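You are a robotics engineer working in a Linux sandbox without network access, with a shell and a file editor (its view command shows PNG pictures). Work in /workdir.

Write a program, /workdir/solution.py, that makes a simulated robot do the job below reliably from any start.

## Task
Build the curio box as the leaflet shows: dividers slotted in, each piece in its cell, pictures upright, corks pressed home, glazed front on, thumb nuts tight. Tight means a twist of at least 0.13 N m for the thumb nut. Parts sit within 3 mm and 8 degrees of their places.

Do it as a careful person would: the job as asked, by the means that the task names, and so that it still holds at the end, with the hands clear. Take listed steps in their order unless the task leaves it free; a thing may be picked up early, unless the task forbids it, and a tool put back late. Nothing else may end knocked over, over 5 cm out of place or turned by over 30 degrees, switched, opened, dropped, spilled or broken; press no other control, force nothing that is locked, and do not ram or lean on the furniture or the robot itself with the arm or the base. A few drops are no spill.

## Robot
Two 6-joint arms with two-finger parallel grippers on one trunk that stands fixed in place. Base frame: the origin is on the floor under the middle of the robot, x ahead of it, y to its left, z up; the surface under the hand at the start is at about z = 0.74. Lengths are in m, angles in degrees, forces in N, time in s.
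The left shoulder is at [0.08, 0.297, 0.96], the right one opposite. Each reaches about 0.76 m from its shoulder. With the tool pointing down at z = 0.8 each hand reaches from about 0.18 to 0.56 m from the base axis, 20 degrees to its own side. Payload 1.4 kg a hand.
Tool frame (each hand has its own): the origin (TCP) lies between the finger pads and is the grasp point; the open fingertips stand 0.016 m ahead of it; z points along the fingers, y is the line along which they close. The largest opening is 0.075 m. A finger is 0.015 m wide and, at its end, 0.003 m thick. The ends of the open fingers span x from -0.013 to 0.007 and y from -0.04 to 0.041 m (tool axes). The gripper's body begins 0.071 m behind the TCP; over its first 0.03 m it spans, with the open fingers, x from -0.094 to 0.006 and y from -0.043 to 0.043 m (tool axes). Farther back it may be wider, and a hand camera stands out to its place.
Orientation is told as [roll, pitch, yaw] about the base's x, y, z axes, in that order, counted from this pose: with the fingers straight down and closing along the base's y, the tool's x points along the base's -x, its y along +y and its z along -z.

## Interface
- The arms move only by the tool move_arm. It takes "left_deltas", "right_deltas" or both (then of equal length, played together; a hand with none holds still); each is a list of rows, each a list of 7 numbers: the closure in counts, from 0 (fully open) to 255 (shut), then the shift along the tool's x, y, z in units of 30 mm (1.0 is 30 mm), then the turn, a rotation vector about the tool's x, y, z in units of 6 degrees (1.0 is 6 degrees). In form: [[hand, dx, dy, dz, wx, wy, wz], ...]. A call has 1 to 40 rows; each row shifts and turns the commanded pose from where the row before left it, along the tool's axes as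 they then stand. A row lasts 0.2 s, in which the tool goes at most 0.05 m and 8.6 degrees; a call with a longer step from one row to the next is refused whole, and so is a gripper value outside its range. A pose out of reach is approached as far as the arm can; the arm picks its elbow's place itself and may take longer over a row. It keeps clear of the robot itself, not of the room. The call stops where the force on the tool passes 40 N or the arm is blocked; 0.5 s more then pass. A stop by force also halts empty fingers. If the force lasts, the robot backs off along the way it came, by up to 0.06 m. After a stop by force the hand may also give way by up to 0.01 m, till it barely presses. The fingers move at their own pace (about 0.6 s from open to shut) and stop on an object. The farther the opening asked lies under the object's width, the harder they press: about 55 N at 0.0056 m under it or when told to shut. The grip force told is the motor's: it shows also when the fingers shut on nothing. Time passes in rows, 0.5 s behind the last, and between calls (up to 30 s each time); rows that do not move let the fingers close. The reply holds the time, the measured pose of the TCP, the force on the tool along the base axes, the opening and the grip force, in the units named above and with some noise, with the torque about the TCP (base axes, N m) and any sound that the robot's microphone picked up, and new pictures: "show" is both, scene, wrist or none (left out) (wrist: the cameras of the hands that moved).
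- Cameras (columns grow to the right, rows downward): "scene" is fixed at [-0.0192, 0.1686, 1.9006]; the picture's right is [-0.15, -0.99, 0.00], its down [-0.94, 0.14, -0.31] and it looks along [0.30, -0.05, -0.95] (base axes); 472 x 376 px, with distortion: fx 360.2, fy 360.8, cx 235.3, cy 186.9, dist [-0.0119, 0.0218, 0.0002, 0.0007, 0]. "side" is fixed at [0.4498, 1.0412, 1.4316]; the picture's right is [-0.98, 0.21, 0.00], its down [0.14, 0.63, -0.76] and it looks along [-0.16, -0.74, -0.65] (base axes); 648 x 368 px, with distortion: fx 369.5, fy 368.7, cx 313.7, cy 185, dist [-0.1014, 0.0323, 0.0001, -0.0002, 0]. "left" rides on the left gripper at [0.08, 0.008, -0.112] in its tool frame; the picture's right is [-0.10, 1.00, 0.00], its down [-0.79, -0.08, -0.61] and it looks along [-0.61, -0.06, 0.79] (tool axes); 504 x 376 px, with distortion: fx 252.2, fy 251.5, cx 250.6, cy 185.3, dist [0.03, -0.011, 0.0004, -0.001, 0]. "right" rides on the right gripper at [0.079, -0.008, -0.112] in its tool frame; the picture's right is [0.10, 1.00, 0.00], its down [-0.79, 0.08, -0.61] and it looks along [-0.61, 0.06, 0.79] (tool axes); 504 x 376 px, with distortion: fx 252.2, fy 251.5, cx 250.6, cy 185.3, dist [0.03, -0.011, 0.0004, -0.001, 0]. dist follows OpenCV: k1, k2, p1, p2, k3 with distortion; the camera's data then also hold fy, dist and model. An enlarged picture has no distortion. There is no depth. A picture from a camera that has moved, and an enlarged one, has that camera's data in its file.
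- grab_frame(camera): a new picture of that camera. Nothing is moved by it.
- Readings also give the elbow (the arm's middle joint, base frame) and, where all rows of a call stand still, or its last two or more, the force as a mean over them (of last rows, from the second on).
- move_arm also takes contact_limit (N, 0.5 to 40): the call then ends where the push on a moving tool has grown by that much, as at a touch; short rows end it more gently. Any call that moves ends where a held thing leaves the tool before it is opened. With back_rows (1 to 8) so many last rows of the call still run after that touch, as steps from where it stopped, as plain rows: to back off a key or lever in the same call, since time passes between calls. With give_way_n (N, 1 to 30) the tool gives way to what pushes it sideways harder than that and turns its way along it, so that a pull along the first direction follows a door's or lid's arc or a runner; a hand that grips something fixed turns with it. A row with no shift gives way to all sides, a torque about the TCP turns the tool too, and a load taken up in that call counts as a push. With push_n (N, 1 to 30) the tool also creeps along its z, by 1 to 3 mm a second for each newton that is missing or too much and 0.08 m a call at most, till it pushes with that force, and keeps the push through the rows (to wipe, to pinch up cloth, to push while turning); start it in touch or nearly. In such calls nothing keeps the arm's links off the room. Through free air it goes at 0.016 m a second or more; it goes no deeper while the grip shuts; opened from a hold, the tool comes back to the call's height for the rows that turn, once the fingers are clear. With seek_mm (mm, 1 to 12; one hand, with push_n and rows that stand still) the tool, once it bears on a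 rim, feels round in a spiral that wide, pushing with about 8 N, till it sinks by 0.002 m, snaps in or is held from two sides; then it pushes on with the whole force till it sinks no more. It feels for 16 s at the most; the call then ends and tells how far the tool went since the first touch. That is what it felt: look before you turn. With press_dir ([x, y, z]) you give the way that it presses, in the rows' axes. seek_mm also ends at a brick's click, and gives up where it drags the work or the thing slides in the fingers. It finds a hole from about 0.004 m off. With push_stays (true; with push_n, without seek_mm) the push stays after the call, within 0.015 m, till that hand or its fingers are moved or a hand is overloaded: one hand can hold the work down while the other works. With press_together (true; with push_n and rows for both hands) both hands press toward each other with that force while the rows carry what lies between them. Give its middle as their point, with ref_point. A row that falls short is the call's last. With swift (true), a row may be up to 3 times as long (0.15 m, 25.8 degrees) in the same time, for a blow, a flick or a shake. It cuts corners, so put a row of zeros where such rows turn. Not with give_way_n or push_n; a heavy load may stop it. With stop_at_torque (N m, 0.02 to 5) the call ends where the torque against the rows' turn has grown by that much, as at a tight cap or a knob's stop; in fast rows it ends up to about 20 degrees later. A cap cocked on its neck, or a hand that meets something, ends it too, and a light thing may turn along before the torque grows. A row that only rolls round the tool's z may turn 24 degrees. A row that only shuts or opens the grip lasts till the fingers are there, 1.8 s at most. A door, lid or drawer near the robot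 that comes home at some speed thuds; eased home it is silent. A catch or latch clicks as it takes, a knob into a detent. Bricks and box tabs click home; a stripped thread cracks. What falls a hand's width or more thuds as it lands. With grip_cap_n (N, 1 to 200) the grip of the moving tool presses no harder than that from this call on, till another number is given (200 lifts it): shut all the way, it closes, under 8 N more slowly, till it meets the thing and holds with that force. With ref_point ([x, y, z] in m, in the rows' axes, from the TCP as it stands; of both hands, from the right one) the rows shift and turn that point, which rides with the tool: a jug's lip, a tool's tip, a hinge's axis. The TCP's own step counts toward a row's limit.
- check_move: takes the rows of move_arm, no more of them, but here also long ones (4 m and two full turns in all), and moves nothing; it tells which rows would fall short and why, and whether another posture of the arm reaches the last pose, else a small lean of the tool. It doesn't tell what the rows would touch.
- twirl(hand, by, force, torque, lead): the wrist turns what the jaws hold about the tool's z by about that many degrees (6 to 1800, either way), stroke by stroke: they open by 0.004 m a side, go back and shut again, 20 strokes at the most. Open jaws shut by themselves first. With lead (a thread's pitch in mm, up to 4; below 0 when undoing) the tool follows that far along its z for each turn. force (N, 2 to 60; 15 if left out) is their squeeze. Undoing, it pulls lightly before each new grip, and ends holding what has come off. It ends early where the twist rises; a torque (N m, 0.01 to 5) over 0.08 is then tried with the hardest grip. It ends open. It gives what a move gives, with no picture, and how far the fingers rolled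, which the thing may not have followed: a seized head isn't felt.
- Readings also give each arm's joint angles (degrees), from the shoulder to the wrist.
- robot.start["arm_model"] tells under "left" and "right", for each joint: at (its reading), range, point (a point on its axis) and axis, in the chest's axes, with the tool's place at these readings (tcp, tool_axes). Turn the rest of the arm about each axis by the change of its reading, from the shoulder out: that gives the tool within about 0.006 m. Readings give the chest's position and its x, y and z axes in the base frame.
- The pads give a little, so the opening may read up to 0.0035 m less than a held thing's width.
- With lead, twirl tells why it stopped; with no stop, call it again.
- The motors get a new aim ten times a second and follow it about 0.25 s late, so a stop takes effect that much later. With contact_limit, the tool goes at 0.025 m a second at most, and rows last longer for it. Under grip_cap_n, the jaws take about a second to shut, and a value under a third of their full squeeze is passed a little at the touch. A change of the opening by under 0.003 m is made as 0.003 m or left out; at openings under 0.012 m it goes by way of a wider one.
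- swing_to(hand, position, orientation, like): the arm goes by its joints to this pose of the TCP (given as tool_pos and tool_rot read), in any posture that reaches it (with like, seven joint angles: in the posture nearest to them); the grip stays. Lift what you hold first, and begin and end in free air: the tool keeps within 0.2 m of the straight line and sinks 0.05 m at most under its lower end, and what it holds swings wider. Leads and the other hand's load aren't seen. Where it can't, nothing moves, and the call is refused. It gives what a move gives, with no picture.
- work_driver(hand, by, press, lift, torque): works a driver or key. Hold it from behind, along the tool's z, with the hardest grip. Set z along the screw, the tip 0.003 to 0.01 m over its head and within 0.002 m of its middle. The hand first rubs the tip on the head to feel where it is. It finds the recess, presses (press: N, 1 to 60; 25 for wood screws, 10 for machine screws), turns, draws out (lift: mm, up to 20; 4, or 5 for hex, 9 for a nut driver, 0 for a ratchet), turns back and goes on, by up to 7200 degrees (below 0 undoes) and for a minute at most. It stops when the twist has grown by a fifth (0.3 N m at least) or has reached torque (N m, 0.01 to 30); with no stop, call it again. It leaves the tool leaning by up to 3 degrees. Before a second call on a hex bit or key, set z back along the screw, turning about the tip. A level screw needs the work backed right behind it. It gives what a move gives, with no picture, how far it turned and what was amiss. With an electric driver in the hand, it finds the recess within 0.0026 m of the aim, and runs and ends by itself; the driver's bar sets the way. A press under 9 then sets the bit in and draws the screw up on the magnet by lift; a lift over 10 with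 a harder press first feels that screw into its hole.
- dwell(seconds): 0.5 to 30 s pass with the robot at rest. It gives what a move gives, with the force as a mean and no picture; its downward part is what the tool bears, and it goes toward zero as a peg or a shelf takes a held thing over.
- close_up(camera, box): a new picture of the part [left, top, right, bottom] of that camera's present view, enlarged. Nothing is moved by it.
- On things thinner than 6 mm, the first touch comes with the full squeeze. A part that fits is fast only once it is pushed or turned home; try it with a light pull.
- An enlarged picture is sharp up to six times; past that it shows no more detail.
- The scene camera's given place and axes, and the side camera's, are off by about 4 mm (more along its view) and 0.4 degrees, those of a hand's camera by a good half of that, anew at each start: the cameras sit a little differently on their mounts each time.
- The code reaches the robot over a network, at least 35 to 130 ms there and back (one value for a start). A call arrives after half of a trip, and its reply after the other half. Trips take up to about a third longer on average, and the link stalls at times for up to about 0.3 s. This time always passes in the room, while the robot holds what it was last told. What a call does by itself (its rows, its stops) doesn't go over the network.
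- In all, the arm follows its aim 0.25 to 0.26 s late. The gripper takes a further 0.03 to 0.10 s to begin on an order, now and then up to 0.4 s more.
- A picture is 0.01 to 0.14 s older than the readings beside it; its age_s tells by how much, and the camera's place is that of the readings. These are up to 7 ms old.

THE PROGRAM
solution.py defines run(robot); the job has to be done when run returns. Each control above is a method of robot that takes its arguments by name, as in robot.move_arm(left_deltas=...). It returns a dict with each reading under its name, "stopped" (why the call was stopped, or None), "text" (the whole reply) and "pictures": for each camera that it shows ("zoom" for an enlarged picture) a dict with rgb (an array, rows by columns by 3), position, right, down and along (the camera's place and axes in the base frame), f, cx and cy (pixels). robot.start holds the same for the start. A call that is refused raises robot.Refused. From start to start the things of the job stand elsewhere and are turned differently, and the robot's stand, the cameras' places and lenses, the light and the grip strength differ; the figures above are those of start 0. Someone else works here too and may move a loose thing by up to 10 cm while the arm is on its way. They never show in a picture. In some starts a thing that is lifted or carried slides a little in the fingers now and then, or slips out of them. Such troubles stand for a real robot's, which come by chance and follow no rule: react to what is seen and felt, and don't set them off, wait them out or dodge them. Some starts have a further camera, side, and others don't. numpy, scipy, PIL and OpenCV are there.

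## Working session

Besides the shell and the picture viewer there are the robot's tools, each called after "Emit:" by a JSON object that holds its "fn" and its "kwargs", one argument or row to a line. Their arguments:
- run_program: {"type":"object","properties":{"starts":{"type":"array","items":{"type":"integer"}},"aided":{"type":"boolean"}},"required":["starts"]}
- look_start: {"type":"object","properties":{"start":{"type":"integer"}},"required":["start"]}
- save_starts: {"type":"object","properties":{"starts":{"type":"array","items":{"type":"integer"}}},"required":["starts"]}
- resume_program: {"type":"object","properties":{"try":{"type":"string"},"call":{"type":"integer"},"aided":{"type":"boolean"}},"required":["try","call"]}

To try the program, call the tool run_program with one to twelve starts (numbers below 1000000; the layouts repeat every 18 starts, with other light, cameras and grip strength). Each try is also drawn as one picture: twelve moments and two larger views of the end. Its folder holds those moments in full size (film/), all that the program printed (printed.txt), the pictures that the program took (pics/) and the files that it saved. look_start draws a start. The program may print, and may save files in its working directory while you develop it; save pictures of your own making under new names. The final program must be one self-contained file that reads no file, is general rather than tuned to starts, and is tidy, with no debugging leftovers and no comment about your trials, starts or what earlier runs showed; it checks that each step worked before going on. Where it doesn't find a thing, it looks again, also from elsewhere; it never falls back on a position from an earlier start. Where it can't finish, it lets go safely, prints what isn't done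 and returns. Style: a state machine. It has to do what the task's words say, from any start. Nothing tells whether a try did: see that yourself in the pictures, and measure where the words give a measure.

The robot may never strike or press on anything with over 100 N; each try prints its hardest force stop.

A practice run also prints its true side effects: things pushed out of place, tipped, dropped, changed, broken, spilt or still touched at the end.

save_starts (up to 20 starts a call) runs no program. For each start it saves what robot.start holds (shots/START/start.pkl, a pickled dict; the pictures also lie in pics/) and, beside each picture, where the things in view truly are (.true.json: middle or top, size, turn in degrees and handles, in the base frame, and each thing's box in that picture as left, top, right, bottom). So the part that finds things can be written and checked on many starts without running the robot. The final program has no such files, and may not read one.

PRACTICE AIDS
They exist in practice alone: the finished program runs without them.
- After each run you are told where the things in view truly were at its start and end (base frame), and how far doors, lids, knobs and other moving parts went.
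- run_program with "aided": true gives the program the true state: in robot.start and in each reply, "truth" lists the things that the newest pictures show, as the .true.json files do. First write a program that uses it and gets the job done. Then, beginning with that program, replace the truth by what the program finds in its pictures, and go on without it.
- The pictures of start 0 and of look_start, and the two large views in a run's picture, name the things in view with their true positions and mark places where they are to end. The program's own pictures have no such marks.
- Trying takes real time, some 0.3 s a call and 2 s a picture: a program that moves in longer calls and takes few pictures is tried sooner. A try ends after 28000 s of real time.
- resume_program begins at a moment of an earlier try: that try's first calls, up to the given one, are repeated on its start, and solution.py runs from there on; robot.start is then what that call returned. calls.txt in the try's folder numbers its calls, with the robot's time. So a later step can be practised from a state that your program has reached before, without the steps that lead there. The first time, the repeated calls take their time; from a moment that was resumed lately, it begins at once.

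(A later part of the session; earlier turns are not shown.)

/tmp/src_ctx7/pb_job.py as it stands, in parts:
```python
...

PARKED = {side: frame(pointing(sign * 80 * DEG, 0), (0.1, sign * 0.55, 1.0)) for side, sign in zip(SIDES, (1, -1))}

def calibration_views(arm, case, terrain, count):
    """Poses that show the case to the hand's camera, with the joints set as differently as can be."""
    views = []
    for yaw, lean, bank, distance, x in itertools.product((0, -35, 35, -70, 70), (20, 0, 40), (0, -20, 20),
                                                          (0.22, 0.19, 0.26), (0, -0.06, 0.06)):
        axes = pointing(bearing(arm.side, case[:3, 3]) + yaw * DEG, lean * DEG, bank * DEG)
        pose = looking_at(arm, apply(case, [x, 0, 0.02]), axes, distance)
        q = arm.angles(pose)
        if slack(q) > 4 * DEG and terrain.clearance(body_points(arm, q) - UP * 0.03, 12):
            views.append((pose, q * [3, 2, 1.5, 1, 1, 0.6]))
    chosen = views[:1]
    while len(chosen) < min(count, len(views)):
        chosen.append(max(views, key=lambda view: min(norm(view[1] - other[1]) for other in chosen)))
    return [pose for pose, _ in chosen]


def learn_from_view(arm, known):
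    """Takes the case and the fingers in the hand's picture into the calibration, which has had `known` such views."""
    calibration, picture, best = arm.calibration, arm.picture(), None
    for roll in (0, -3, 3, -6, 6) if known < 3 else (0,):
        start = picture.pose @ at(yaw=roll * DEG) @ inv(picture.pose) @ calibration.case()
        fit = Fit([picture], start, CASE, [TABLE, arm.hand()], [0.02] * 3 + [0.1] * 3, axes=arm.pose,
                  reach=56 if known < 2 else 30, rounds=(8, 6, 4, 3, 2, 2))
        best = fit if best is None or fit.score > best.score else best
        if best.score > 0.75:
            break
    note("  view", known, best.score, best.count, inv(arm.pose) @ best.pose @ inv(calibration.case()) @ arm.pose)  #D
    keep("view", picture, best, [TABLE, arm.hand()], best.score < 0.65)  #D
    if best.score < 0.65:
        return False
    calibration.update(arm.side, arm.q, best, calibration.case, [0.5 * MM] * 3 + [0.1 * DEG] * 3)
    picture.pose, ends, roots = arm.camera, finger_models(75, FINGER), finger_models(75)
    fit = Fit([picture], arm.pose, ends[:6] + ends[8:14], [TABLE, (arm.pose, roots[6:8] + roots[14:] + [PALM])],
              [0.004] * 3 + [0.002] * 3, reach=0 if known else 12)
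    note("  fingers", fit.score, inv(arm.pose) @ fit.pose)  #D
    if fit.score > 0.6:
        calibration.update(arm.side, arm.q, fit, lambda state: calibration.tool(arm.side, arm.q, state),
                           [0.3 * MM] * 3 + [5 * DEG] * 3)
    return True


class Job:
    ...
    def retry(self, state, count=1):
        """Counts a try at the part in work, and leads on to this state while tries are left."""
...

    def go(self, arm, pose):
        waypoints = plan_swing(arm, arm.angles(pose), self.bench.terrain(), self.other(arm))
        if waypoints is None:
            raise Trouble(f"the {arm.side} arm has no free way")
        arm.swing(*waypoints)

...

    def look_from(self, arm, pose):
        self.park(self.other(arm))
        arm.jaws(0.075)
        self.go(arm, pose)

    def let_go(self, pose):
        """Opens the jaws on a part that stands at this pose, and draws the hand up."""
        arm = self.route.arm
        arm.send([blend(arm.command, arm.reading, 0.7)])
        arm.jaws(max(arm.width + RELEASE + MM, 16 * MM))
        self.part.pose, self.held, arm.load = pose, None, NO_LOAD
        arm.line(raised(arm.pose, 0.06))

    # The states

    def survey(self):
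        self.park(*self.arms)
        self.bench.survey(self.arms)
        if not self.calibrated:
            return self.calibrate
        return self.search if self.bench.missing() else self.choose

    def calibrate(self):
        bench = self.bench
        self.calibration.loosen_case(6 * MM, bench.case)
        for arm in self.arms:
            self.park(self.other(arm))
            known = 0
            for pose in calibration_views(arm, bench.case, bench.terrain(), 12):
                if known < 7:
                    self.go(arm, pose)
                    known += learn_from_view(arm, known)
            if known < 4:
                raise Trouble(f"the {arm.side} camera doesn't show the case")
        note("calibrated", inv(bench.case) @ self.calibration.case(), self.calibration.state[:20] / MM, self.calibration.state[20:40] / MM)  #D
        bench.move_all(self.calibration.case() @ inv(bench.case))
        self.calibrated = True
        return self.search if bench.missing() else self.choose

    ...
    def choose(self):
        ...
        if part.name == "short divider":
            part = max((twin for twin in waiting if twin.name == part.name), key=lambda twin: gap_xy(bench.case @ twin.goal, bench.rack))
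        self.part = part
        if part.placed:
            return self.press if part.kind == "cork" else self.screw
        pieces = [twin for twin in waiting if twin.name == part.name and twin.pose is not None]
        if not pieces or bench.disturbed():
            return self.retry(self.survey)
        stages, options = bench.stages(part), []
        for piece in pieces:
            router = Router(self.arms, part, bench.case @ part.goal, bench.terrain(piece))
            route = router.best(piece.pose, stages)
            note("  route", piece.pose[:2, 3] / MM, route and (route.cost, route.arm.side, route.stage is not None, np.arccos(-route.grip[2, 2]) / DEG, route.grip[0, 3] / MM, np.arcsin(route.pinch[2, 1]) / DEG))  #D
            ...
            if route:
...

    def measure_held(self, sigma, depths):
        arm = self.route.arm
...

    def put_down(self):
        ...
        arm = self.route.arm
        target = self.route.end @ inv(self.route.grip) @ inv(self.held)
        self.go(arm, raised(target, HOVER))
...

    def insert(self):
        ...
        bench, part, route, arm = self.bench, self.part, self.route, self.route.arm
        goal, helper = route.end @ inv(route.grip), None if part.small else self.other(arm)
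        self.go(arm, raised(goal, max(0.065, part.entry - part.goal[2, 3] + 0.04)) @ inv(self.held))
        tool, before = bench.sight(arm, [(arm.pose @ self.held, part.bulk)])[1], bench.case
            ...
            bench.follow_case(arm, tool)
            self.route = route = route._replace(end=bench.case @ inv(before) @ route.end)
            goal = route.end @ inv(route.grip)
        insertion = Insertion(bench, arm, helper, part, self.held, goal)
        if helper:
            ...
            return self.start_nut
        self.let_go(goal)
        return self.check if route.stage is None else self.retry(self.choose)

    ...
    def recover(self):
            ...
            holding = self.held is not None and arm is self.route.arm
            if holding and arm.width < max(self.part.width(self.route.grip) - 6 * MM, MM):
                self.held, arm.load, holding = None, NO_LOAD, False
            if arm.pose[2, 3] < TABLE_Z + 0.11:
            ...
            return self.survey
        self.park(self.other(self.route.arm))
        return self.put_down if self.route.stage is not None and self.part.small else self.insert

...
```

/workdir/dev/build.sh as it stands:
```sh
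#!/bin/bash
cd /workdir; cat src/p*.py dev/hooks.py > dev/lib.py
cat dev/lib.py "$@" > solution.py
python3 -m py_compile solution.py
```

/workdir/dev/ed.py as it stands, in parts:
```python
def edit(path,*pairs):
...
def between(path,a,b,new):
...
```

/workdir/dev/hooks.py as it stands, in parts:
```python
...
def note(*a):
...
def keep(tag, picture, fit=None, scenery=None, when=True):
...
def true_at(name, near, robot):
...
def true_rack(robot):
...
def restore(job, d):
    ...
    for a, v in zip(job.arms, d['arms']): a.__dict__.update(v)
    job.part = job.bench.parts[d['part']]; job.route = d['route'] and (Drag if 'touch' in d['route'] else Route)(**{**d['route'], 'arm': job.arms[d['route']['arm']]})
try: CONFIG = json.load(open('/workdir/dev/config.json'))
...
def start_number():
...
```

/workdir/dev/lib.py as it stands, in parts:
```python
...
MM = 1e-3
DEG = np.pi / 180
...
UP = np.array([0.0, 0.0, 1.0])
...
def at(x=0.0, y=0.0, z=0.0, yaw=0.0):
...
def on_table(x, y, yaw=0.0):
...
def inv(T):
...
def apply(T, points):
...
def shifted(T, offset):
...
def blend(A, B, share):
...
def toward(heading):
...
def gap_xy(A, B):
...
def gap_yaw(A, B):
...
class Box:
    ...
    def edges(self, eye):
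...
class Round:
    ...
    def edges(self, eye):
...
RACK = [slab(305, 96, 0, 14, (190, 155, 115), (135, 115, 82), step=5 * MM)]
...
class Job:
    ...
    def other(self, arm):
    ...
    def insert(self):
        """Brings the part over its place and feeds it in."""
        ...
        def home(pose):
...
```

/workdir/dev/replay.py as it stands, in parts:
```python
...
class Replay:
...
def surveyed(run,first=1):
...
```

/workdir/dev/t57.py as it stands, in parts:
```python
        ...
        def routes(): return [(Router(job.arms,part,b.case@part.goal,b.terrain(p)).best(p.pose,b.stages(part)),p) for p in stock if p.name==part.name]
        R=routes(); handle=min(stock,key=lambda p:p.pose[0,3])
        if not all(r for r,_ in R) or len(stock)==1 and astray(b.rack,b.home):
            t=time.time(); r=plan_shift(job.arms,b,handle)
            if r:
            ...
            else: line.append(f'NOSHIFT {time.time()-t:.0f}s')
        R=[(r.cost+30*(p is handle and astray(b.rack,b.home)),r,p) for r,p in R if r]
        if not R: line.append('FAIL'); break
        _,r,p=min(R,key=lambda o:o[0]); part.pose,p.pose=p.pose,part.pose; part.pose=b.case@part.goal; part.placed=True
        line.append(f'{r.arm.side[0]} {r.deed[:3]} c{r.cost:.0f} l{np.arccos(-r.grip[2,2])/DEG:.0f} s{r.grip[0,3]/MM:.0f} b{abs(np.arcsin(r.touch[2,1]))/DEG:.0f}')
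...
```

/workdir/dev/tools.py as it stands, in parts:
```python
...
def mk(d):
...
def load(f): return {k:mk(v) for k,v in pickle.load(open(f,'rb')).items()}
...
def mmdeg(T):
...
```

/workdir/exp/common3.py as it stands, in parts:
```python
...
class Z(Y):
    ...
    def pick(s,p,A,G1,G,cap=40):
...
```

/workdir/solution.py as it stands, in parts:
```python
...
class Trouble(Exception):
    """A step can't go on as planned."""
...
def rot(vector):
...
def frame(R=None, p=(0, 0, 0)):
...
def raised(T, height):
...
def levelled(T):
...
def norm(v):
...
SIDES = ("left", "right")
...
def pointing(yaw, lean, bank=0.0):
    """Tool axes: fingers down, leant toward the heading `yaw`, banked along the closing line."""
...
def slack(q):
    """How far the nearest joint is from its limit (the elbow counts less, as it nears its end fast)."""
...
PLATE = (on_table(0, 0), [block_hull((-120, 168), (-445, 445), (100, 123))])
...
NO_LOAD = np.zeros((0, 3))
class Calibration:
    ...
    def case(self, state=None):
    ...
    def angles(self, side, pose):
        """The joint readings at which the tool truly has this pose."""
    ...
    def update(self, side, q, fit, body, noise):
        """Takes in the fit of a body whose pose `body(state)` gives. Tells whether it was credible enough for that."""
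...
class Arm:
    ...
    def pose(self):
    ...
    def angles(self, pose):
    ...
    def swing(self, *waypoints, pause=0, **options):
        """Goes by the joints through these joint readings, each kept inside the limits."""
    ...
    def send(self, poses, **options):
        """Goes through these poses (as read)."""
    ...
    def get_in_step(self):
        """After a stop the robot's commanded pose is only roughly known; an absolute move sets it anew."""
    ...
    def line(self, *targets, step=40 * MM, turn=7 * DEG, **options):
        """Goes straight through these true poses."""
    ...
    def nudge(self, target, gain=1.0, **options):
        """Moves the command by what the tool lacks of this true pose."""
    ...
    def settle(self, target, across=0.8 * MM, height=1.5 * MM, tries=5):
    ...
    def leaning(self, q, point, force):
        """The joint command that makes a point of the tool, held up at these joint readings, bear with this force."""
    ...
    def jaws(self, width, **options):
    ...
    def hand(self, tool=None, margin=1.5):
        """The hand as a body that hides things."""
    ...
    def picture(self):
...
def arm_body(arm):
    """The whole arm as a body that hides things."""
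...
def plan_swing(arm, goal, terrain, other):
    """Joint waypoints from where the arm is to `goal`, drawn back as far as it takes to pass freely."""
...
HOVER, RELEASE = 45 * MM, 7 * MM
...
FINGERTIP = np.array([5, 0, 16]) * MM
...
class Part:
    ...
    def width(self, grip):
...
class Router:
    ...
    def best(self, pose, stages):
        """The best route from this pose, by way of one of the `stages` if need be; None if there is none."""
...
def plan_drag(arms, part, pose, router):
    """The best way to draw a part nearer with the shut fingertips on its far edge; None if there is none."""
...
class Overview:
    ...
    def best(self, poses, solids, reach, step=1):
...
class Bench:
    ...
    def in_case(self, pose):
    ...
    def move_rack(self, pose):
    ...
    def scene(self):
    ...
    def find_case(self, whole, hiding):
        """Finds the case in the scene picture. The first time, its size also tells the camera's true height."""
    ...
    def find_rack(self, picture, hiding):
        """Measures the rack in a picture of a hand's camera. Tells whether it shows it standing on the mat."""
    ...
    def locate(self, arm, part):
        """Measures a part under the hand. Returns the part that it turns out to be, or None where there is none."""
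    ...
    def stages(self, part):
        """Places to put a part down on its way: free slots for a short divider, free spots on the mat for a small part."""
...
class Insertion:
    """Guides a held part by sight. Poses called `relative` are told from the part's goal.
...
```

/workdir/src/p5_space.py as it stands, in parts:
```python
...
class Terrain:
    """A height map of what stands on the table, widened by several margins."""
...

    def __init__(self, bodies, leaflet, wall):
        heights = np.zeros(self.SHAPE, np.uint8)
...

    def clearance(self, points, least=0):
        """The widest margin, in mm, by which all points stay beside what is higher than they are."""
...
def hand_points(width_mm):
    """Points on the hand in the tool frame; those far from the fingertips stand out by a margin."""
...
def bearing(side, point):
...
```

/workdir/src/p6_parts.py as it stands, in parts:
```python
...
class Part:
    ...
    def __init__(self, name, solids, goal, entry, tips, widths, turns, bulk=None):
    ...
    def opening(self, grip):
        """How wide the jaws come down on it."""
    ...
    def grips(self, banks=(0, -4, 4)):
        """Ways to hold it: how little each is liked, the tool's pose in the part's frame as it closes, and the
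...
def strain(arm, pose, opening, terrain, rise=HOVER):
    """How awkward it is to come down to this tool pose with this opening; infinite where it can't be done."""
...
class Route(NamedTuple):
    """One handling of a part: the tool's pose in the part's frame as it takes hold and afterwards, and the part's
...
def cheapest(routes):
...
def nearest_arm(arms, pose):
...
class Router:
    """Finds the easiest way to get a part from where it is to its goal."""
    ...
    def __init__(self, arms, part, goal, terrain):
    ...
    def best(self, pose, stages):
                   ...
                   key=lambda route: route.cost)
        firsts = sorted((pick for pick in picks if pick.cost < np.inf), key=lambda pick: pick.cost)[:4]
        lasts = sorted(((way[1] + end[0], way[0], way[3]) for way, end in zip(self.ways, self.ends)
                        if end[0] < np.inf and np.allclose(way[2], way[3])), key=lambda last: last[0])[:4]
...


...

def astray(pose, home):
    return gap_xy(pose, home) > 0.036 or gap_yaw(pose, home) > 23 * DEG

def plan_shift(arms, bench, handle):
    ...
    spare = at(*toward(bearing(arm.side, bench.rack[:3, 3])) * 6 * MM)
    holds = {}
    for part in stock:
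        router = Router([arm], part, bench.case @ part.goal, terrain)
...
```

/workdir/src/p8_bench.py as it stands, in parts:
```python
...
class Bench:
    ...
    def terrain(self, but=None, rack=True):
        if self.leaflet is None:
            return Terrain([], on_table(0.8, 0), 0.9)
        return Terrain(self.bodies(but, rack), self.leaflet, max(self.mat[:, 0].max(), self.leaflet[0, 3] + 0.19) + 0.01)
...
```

```bash
cd /workdir; python3 - <<'E'
import sys; sys.path.insert(0,'dev')
from ed import *
edit('p6_parts.py','''key=lambda pick: pick.cost)[:4]
        lasts''','''key=lambda pick: pick.cost)[:4 if self.part.small else None]
        lasts''')
between('p6_parts.py','def astray',None,'''def astray(pose, home, share=1.0):
    return gap_xy(pose, home) > 0.043 * share or gap_yaw(pose, home) > 26.5 * DEG * share


def plan_shift(arms, bench, handle, wanted):
    """The least move of the rack after which the dividers, or at least a `wanted` one, can be lifted straight out;
    None if there is none. The last divider has to leave the rack near its home."""
    arm, stock, terrain = nearest_arm(arms, bench.rack), bench.stock(), bench.terrain(rack=False)
    outline = RACK[0].edges(None)[0] * [1, 1, 0] + 2 * MM * UP
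    spare = at(*toward(bearing(arm.side, bench.rack[:3, 3])) * 6 * MM)
    holds = {}
    for part in stock:
        routers = [Router([arm], part, bench.case @ twin.goal, terrain) for twin in bench.parts if twin.name == part.name and not twin.done]
        ways = [way for way, *ends in zip(routers[0].ways, *(router.ends for router in routers)) if min(end[0] for end in ends) < np.inf]
        beside = Terrain([(bench.rack, RACK)] + [(other.pose, other.bulk) for other in stock if other is not part])
        tools = (part.pose @ at(yaw=turn) @ way[2] for way in ways for turn in part.turns)
        holds[part] = [inv(bench.rack) @ tool for tool in tools if beside.clearance(apply(tool, hand_points(18)), 2)]

    @functools.lru_cache(maxsize=None)
    def frees(move, part):
        return any(strain(arm, spare @ racks[move] @ hold, 18 * MM, terrain) < np.inf for hold in holds[part])

    def distance(rack):
        return (sum(share * (gap_xy(rack, pose) + 0.09 * gap_yaw(rack, pose)) for share, pose in ((1, bench.rack), (0.5, bench.home)))
                + 0.08 * astray(rack, bench.home, 0.91))

    racks = sorted((shifted(bench.home, [x * MM, y * MM, 0]) @ at(yaw=turn * DEG)
                    for x in range(-91, 8, 7) for y in range(-60, 61, 15) for turn in range(-48, 49, 4)), key=distance)
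    racks = [rack for rack in racks if len(stock) > 1 or not astray(rack, bench.home, 0.91)]
    for (need, parts), (move, rack) in itertools.product(((all, stock), (any, wanted)), enumerate(racks)):
        path = [blend(bench.rack, rack, share) for share in np.linspace(1, 0, 7)]
        if all(terrain.clearance(apply(pose, outline), 4) for pose in path[:-2]) and need(frees(move, part) for part in parts):
            seats, options = [pose @ inv(bench.rack) @ handle.pose for pose in path[::3]], []
            for (cost, touch, grip), turn in itertools.product(handle.grips(range(-28, 29, 7)), handle.turns):
                touch, grip = at(yaw=turn) @ touch, at(yaw=turn) @ grip
                for seat in seats:
                    cost += strain(arm, seat @ touch, handle.opening(touch), terrain) / 3 if cost < np.inf else 0
                if cost < np.inf and beside_handle.clearance(apply(handle.pose @ touch, hand_points(int(handle.opening(touch) / MM))), 2):
                    options.append(Route(cost, "shift", arm, touch, grip, seats[0]))
            if options:
                return cheapest(options)
    return None
''')
edit('p6_parts.py','''    holds = {}
    for part in stock:''','''    holds, beside = {}, {part: Terrain([(bench.rack, RACK)] + [(other.pose, other.bulk) for other in stock if other is not part])
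                         for part in stock}
    for part in stock:''',
'''        beside = Terrain([(bench.rack, RACK)] + [(other.pose, other.bulk) for other in stock if other is not part])
''','','if beside.clearance(','if beside[part].clearance(','beside_handle.','beside[handle].')
edit('p5_space.py','def __init__(self, bodies, leaflet, wall):','def __init__(self, bodies, leaflet=on_table(0.8, 0), wall=0.9):')
edit('p8_bench.py','Terrain([], on_table(0.8, 0), 0.9)','Terrain([])')
edit('/workdir/dev/t57.py','''        if not all(r for r,_ in R) or len(stock)==1 and astray(b.rack,b.home):
            t=time.time(); r=plan_shift(job.arms,b,handle)''','''        hold=not all(r for r,_ in R) or astray(b.rack,b.home)
        if hold and not any(r for r,p in R if p is not handle):
            t=time.time(); r=plan_shift(job.arms,b,handle,[p for _,p in R if p is not handle] or [handle])''',
'(p is handle and astray(b.rack,b.home))','(p is handle and hold)','part.placed=True','part.placed=part.done=True')
E
bash dev/build.sh; cd dev; (python3 t57.py 0 1 3 4 5 6 > /tmp/a.txt 2>&1 &  python3 t57.py 7 9 12 16 17 2 > /tmp/b.txt 2>&1; wait); cat /tmp/a.txt /tmp/b.txt
```

```text
0 r ins c5 l40 s7 b0 | l ins c4 l10 s-34 b0 | l ins c5 l30 s27 b0 | r ins c7 l40 s-25 b0
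1 SHIFT [-21.   0. -24.] bank -14 lean 20 c9 11s | r ins c9 l48 s40 b4 | r ins c5 l30 s38 b0 | r ins c5 l30 s38 b0 | r ins c7 l48 s41 b0
3 SHIFT [-0.  0. 20.] bank 0 lean 20 c3 4s | r ins c8 l40 s-39 b4 | r ins c5 l30 s-38 b0 | r ins c5 l20 s-36 b0 | r ins c6 l48 s-41 b0
4 SHIFT [-35.   0. -32.] bank -21 lean 20 c12 9s | r ins c7 l48 s40 b0 | r sta c12 l30 s38 b0 | r ins c14 l40 s54 b4 | SHIFT [-35.   0. -24.] bank 0 lean 40 c3 1s | r ins c6 l40 s40 b0
5 SHIFT [  0.   0. -24.] bank 0 lean 20 c2 3s | r ins c7 l48 s40 b0 | r ins c6 l48 s41 b0 | r ins c5 l30 s38 b0 | r ins c5 l40 s40 b0
6 r ins c5 l40 s7 b0 | l ins c4 l10 s-34 b0 | l ins c4 l30 s27 b0 | r ins c5 l30 s-27 b0
7 SHIFT [  0.  -0. -16.] bank 0 lean 48 c4 4s | r ins c9 l48 s40 b4 | r sta c16 l48 s41 b0 | r sta c16 l48 s41 b0 | r ins c10 l48 s41 b0
9 SHIFT [ -0.  -0. -36.] bank -7 lean 20 c6 8s | r ins c9 l48 s40 b4 | r ins c5 l30 s38 b0 | r ins c8 l40 s40 b4 | SHIFT [-14.  15. -24.] bank -7 lean 20 c6 2s | r ins c7 l30 s-27 b4
12 SHIFT [  0.  -0. -24.] bank -7 lean 20 c5 3s | r ins c7 l48 s40 b0 | r sta c12 l30 s38 b0 | r ins c6 l40 s40 b0 | r ins c6 l48 s41 b0
16 SHIFT [-0.  0. 20.] bank 0 lean 20 c3 4s | r ins c9 l48 s-40 b4 | r ins c4 l30 s-38 b0 | r ins c5 l30 s-38 b0 | r ins c6 l40 s-40 b0
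17 SHIFT [  0.  -0. -20.] bank -7 lean 20 c5 2s | r ins c8 l48 s40 b4 | r sta c12 l30 s38 b0 | r ins c6 l40 s40 b0 | r ins c6 l48 s41 b0
2 r ins c4 l30 s6 b0 | r ins c10 l48 s41 b0 | r ins c5 l30 s38 b0 | r ins c5 l20 s36 b0
```

```bash
cd /workdir; python3 - <<'E'
import sys; sys.path.insert(0,'dev')
from ed import *
edit('pb_job.py','''PARKED = {side: frame(pointing(sign * 80 * DEG, 0), (0.1, sign * 0.55, 1.0)) for side, sign in zip(SIDES, (1, -1))}''',
'''PARKED = {side: np.array([sign * 80, 5, 94, 72, 0, 0]) * DEG for side, sign in zip(SIDES, (1, -1))}''',
'''    """Poses that show the case to the hand's camera, with the joints set as differently as can be."""''',
'''    """Joint readings, as different as can be, at which the hand's camera shows the case."""''',
'''            views.append((pose, q * [3, 2, 1.5, 1, 1, 0.6]))
    chosen = views[:1]
    while len(chosen) < min(count, len(views)):
        chosen.append(max(views, key=lambda view: min(norm(view[1] - other[1]) for other in chosen)))
    return [pose for pose, _ in chosen]''','''            views.append(q)
    chosen = views[:1]
    while len(chosen) < min(count, len(views)):
        chosen.append(max(views, key=lambda q: norm((chosen - q) * [3, 2, 1.5, 1, 1, 0.6]).min()))
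    return chosen''',
'''    if best.score < 0.65:
        return False
    calibration.update(arm.side, arm.q, best, calibration.case, [0.5 * MM] * 3 + [0.1 * DEG] * 3)
''','''    if best.score < 0.65 or not calibration.update(arm.side, arm.q, best, calibration.case, [0.5 * MM] * 3 + [0.1 * DEG] * 3):
        return False
''',
'''            for pose in calibration_views(arm, bench.case, bench.terrain(), 12):
                if known < 7:
                    self.go(arm, pose)''','''            for q in calibration_views(arm, bench.case, bench.terrain(), 12):
                if known < 7:
                    self.swing(arm, q)''')
between('pb_job.py','    def go(self, arm, pose):','    def look_from','''    def swing(self, arm, q):
        waypoints = plan_swing(arm, q, self.bench.terrain(), self.other(arm))
        if waypoints is None:
            raise Trouble(f"the {arm.side} arm has no free way")
        arm.swing(*waypoints, pause=2)

    def go(self, arm, pose):
        self.swing(arm, arm.angles(pose))

    def park(self, *arms):
        for arm in sorted(arms, key=lambda arm: -arm.pose[2, 3]):
            if np.abs(arm.q - PARKED[arm.side]).max() > 8 * DEG:
                self.swing(arm, PARKED[arm.side])
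            if not arm.in_step:
                arm.get_in_step()

''')
between('pb_job.py','    def let_go','    # The states','''    def take_hold(self):
        """Comes down on the part and shuts the jaws on it."""
        part, route, arm = self.part, self.route, self.route.arm
        self.origin = part.pose @ route.touch
        arm.settle(raised(self.origin, 0.027), 1.5 * MM, 3 * MM)
        arm.nudge(self.origin, pause=1)
        arm.settle(self.origin, 1.2 * MM)
        note("  at grip", inv(self.origin) @ arm.pose, arm.force)  #D
        arm.jaws(0, grip_cap_n=40 if part.small else 200)
        note("  shut", arm.width / MM, arm.reply[arm.side + "_finger_force"], inv(self.origin) @ arm.pose, arm.force)  #D
        if not self.holds() or arm.width > part.width(route.grip) + 3 * MM:
            raise Trouble("the jaws haven't shut on it")

    def holds(self):
        return self.route.arm.width > max(self.part.width(self.route.grip) - 5 * MM, MM)

    def let_go(self, pose, opening=16 * MM):
        """Opens the jaws on a part that stands at this pose, and draws the hand up."""
        arm = self.route.arm
        arm.send([blend(arm.command, arm.reading, 0.7)])
        arm.jaws(max(arm.width + RELEASE + MM, opening))
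        self.part.pose, self.held, arm.load = pose, None, NO_LOAD
        arm.line(raised(arm.pose, 0.06))

    def follow_case(self, before):
        """Keeps the route's end in the case, which stood at `before`."""
        if self.bench.in_case(self.bench.case @ inv(before) @ self.route.end):
            self.route = self.route._replace(end=self.bench.case @ inv(before) @ self.route.end)

''')
between('pb_job.py','        stages, options = bench.stages(part), []','    def measure_held','''        stages, routes = bench.stages(part), {}
        for piece in pieces:
            router = Router(self.arms, part, bench.case @ part.goal, bench.terrain(piece))
            route = router.best(piece.pose, stages)
            if route is None and part.small and not any(routes.values()):
                route = plan_drag(self.arms, part, piece.pose, router)
            note("  route", piece.pose[:2, 3] / MM, route and (route.cost, route.deed, route.arm.side, np.arccos(-route.grip[2, 2]) / DEG, route.grip[0, 3] / MM, np.arcsin(route.touch[2, 1]) / DEG, route.end[:2, 3] / MM))  #D
            routes[piece] = route
        stock, handle = [piece for piece in pieces if piece in bench.stock()], None
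        if stock and (astray(bench.rack, bench.home) or not all(routes.values())):
            handle = min(bench.stock(), key=lambda piece: piece.pose[0, 3])
            if not any(route for piece, route in routes.items() if piece is not handle):
                shift = plan_shift(self.arms, bench, handle, [piece for piece in stock if piece is not handle] or stock)
                note("  shift", shift and (shift.cost, inv(bench.home) @ shift.end @ inv(handle.pose) @ bench.rack, np.arcsin(shift.touch[2, 1]) / DEG))  #D
                if shift:
                    self.part, self.route = handle, shift
                    return self.approach
        options = [(route.cost - 20 * bench.in_case(piece.pose) + 50 * (route.deed == "drag" or piece is handle), route, piece)
                   for piece, route in routes.items() if route]
        if not options:
            print(f"{part.name}: it is out of reach")
            return self.retry(self.survey, 3)
        _, self.route, piece = min(options, key=lambda option: option[0])
        part.pose, piece.pose = piece.pose, part.pose
        return self.approach

    def approach(self):
        """Brings the hand over the part and measures it."""
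        part, route, arm, expected = self.part, self.route, self.route.arm, self.part.pose
        self.park(self.other(arm))
        arm.jaws(0 if route.deed == "drag" else part.opening(route.touch), grip_cap_n=200)
        self.go(arm, raised(expected @ route.touch, 0.07 if route.deed == "drag" else HOVER))
        found = self.bench.locate(arm, part)
        if found is None:
            self.bench.empty.append(expected)
            part.pose = None if part.small else expected
            return self.retry(self.survey)
        if found is not part or gap_yaw(part.pose, expected) > 12 * DEG or slack(arm.angles(part.pose @ route.touch)) < DEG:
            return self.retry(self.choose)
        return {"drag": self.drag, "shift": self.shift}.get(route.deed, self.grip)

    def drag(self):
        """Draws a far part nearer, with a light touch on its far edge."""
        part, arm = self.part, self.route.arm
        start, way = part.pose @ self.route.touch, (self.route.end - part.pose)[:3, 3] * [1, 1, 0]
        note("  true", true_at(part.name, part.pose, self.robot))  #D
        arm.line(raised(start, 0.02))
        arm.settle(raised(start, 0.008), MM, 2 * MM)
        note("  at drag", inv(start) @ arm.pose, arm.force)  #D
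        press = CONFIG.get("press", {}).get(start_number(), 3)
        arm.swing(*(arm.leaning(arm.angles(start), FINGERTIP, -UP * force) for force in np.linspace(0, press, 5)), pause=2)
        note("  touch", (arm.pose[:3, 3] - start[:3, 3]) / MM, arm.force, true_at(part.name, part.pose, self.robot))  #D
        before = arm.pose
        for share in np.arange(1, 4) / 3:
            arm.swing(*(arm.leaning(arm.angles(shifted(start, way * s)), FINGERTIP, -UP * press) for s in np.linspace(share - 1 / 3, share, 5)[1:]))
            note("  pulled", (arm.pose[:3, 3] - start[:3, 3]) / MM, arm.force, true_at(part.name, part.pose, self.robot))  #D
            keep("pull", arm.picture())  #D
        part.pose = levelled(shifted(part.pose, arm.pose[:3, 3] - before[:3, 3]))
        arm.line(raised(arm.pose, 0.01), raised(arm.pose, 0.06), step=15 * MM)
        note("  dragged", true_at(part.name, part.pose, self.robot))  #D
        return self.retry(self.choose)

    def shift(self):
        """Slides the rack over the mat, holding it by one of its dividers."""
        bench, part, route, arm = self.bench, self.part, self.route, self.route.arm
        seat, end = inv(bench.rack) @ part.pose, route.end @ route.touch
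        end = shifted(end, (route.end - end @ inv(route.grip))[:3, 3] * [1, 1, 0] + 2 * MM * UP)
        self.take_hold()
        note("  rack truth", true_rack(self.robot))  #D
        arm.line(end, step=8 * MM, turn=2 * DEG)
        arm.settle(end, 2 * MM, 4 * MM, 3)
        note("  shifted", inv(end) @ arm.pose, arm.force, arm.width / MM, true_rack(self.robot))  #D
        bench.move_rack(levelled(arm.pose @ inv(route.grip) @ inv(seat)))
        self.let_go(part.pose, 24 * MM)
        if not bench.find_rack(arm.picture(), [arm.hand()]):
            raise Trouble("the rack isn't where it was put")
        note("  rack truth", true_rack(self.robot))  #D
        return self.retry(self.choose)

    def grip(self):
        """Takes the part, lifts it and measures how it sits in the fingers."""
        bench, part, route, arm = self.bench, self.part, self.route, self.route.arm
        racked = part in bench.stock()
        self.take_hold()
        held = inv(arm.pose) @ part.pose
        if part.kind != "front":
            held = frame(rot(np.cross(held[:3, :3] @ route.grip[:3, 1], [0, 1, 0]))) @ held
        held[1, 3] -= apply(held, part.middle)[1]
        self.held, part.pose, arm.load = held, None, apply(held, part.outline)
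        if part.small:
            self.measure_held([0.002, 0.0005, 0.002, 0.01, 0.004, 0.01], (-4, -2, 2, 4))
        arm.line(raised(self.origin, HOVER + 0.012), step=10 * MM)
        if part.small:
            self.measure_held([0.001, 0.0005, 0.001, 0.01, 0.004, 0.01], ())
        if not self.holds():
            raise Trouble("it hasn't come along")
        if racked and not bench.find_rack(arm.picture(), [arm.hand(), (arm.pose @ self.held, part.bulk)]):
            note("  RACK NOT SEEN", true_rack(self.robot))  #D
        return self.carry()

    def carry(self):
        return self.put_down if self.route.deed == "stage" and self.part.small else self.insert

''')
edit('pb_job.py','target = self.route.end @ inv(self.route.grip) @ inv(self.held)','target = self.route.end @ inv(self.held)',
'''        goal, helper = route.end @ inv(route.grip), None if part.small else self.other(arm)
        self.go(arm, raised(goal, max''','''        helper = None if part.small else self.other(arm)
        self.go(arm, raised(route.end, max''',
'''            self.route = route = route._replace(end=bench.case @ inv(before) @ route.end)
            goal = route.end @ inv(route.grip)
        insertion = Insertion(bench, arm, helper, part, self.held, goal)''','''            self.follow_case(before)
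        insertion = Insertion(bench, arm, helper, part, self.held, self.route.end)''',
'''        self.let_go(goal)
        return self.check if route.stage is None else self.retry(self.choose)''','''        self.let_go(insertion.goal)
        return self.check if route.deed == "insert" else self.retry(self.choose)''',
'''            if holding and arm.width < max(self.part.width(self.route.grip) - 6 * MM, MM):
                self.held, arm.load, holding = None, NO_LOAD, False''','''            if holding and not self.holds():
                self.held, arm.load, holding = None, NO_LOAD, False''',
'''        self.park(self.other(self.route.arm))
        return self.put_down if self.route.stage is not None and self.part.small else self.insert''',
'''        self.park(*self.arms)
        before = self.bench.case
        self.bench.find_case(self.bench.scene(), [PLATE] + [arm_body(arm) for arm in self.arms])
        self.follow_case(before)
        return self.carry()''')
edit('/workdir/dev/hooks.py',"(Drag if 'touch' in d['route'] else Route)(","Route(")
E
echo '{"only": {"all":["divider"],"5":["divider","green jar"],"12":["divider","bee"],"16":["divider","bee","blue jar"],"17":["divider","watch"],"4":["divider","bee"]}, "press": {"5":3,"12":3,"16":4,"17":2.5}, "until": 800}' > dev/config.json
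bash dev/build.sh; python3 dev/names.py; grep -n "\.stage\b\|pinch\|in_rack" solution.py; cd dev; cat > t59.py <<'E'
from replay import *
job=surveyed('036_start16'); b=job.bench; t=time.time(); b.survey(job.arms); print(mmdeg(b.rack),mmdeg(b.leaflet),time.time()-t)
job.robot=b.robot=Replay('036_start16'); b.survey(job.arms); print(mmdeg(b.rack),mmdeg(b.case),time.time()-t)
d=pickle.load(open('../runs/036_start16/k/0057_rack.pkl','rb')); d['job']['route']=None; restore(job,d['job']); b.home=b.rack
p=mk({**{k:d[k] for k in ('pose','told','focal','centre')},'rgb':cv2.imdecode(d['rgb'],1)}); t=time.time(); b.find_rack(p,[job.arms[1].hand()]); print(time.time()-t)
E
python3 t59.py
```

```text
unused local centres gravity_torques
unused local weights gravity_torques
unused local outward gravity_torques
unused local on_top hit
unused local sections finger_models
unused local sign finger_models
unused local here leaning
unused local cube arm_body
unused local ahead stroke
unused local middle find_large
unused local yaw find_large
unused local pose find_large
unused local view disturbed
unused local view locate
unused local zoom locate
unused local terrain blind_spots
unused local kind true_at
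unused local first true_at
unused globals ['run']
attrs? ['RUSAGE_SELF', '_asdict', '_replace', 'as_euler', 'as_rotvec', 'equations', 'format_exc', 'from_matrix', 'getrusage', 'grab_frame', 'group', 'lru_cache', 'move_arm', 'process_time', 'query', 'ru_maxrss', 'swing_to']
unused methods []
find_case 0.85 0.90 [0.2 -3.4 -8.0 | 0.0 0.0 0.4] [0.2 -3.4 -8.0 | 0.0 0.0 0.4]
assign 15 () [0.7 0.8 0.9]
[ 609.  -317.3  740.     0.     0.   -89. ] [594.  189.7 740.    0.    0.    0. ] 3.6431710720062256
find_case 0.85 0.78 [0.4 -0.4 0.0 | 0.0 0.0 0.0] [-0.0 0.0 0.0 | 0.0 0.0 0.0]
assign 15 () [0.8 0.8 0.9]
[ 609.  -315.8  740.     0.     0.   -89. ] [487.1  27.3 740.    0.    0.  -84.6] 7.06453537940979
  rack (0.21 0.71) 338 [-2.0 11.7 7.3 | 0.0 0.1 -0.2] home [-2.0 11.7 7.3 | 0.0 0.1 -0.2]
0.35458827018737793
```

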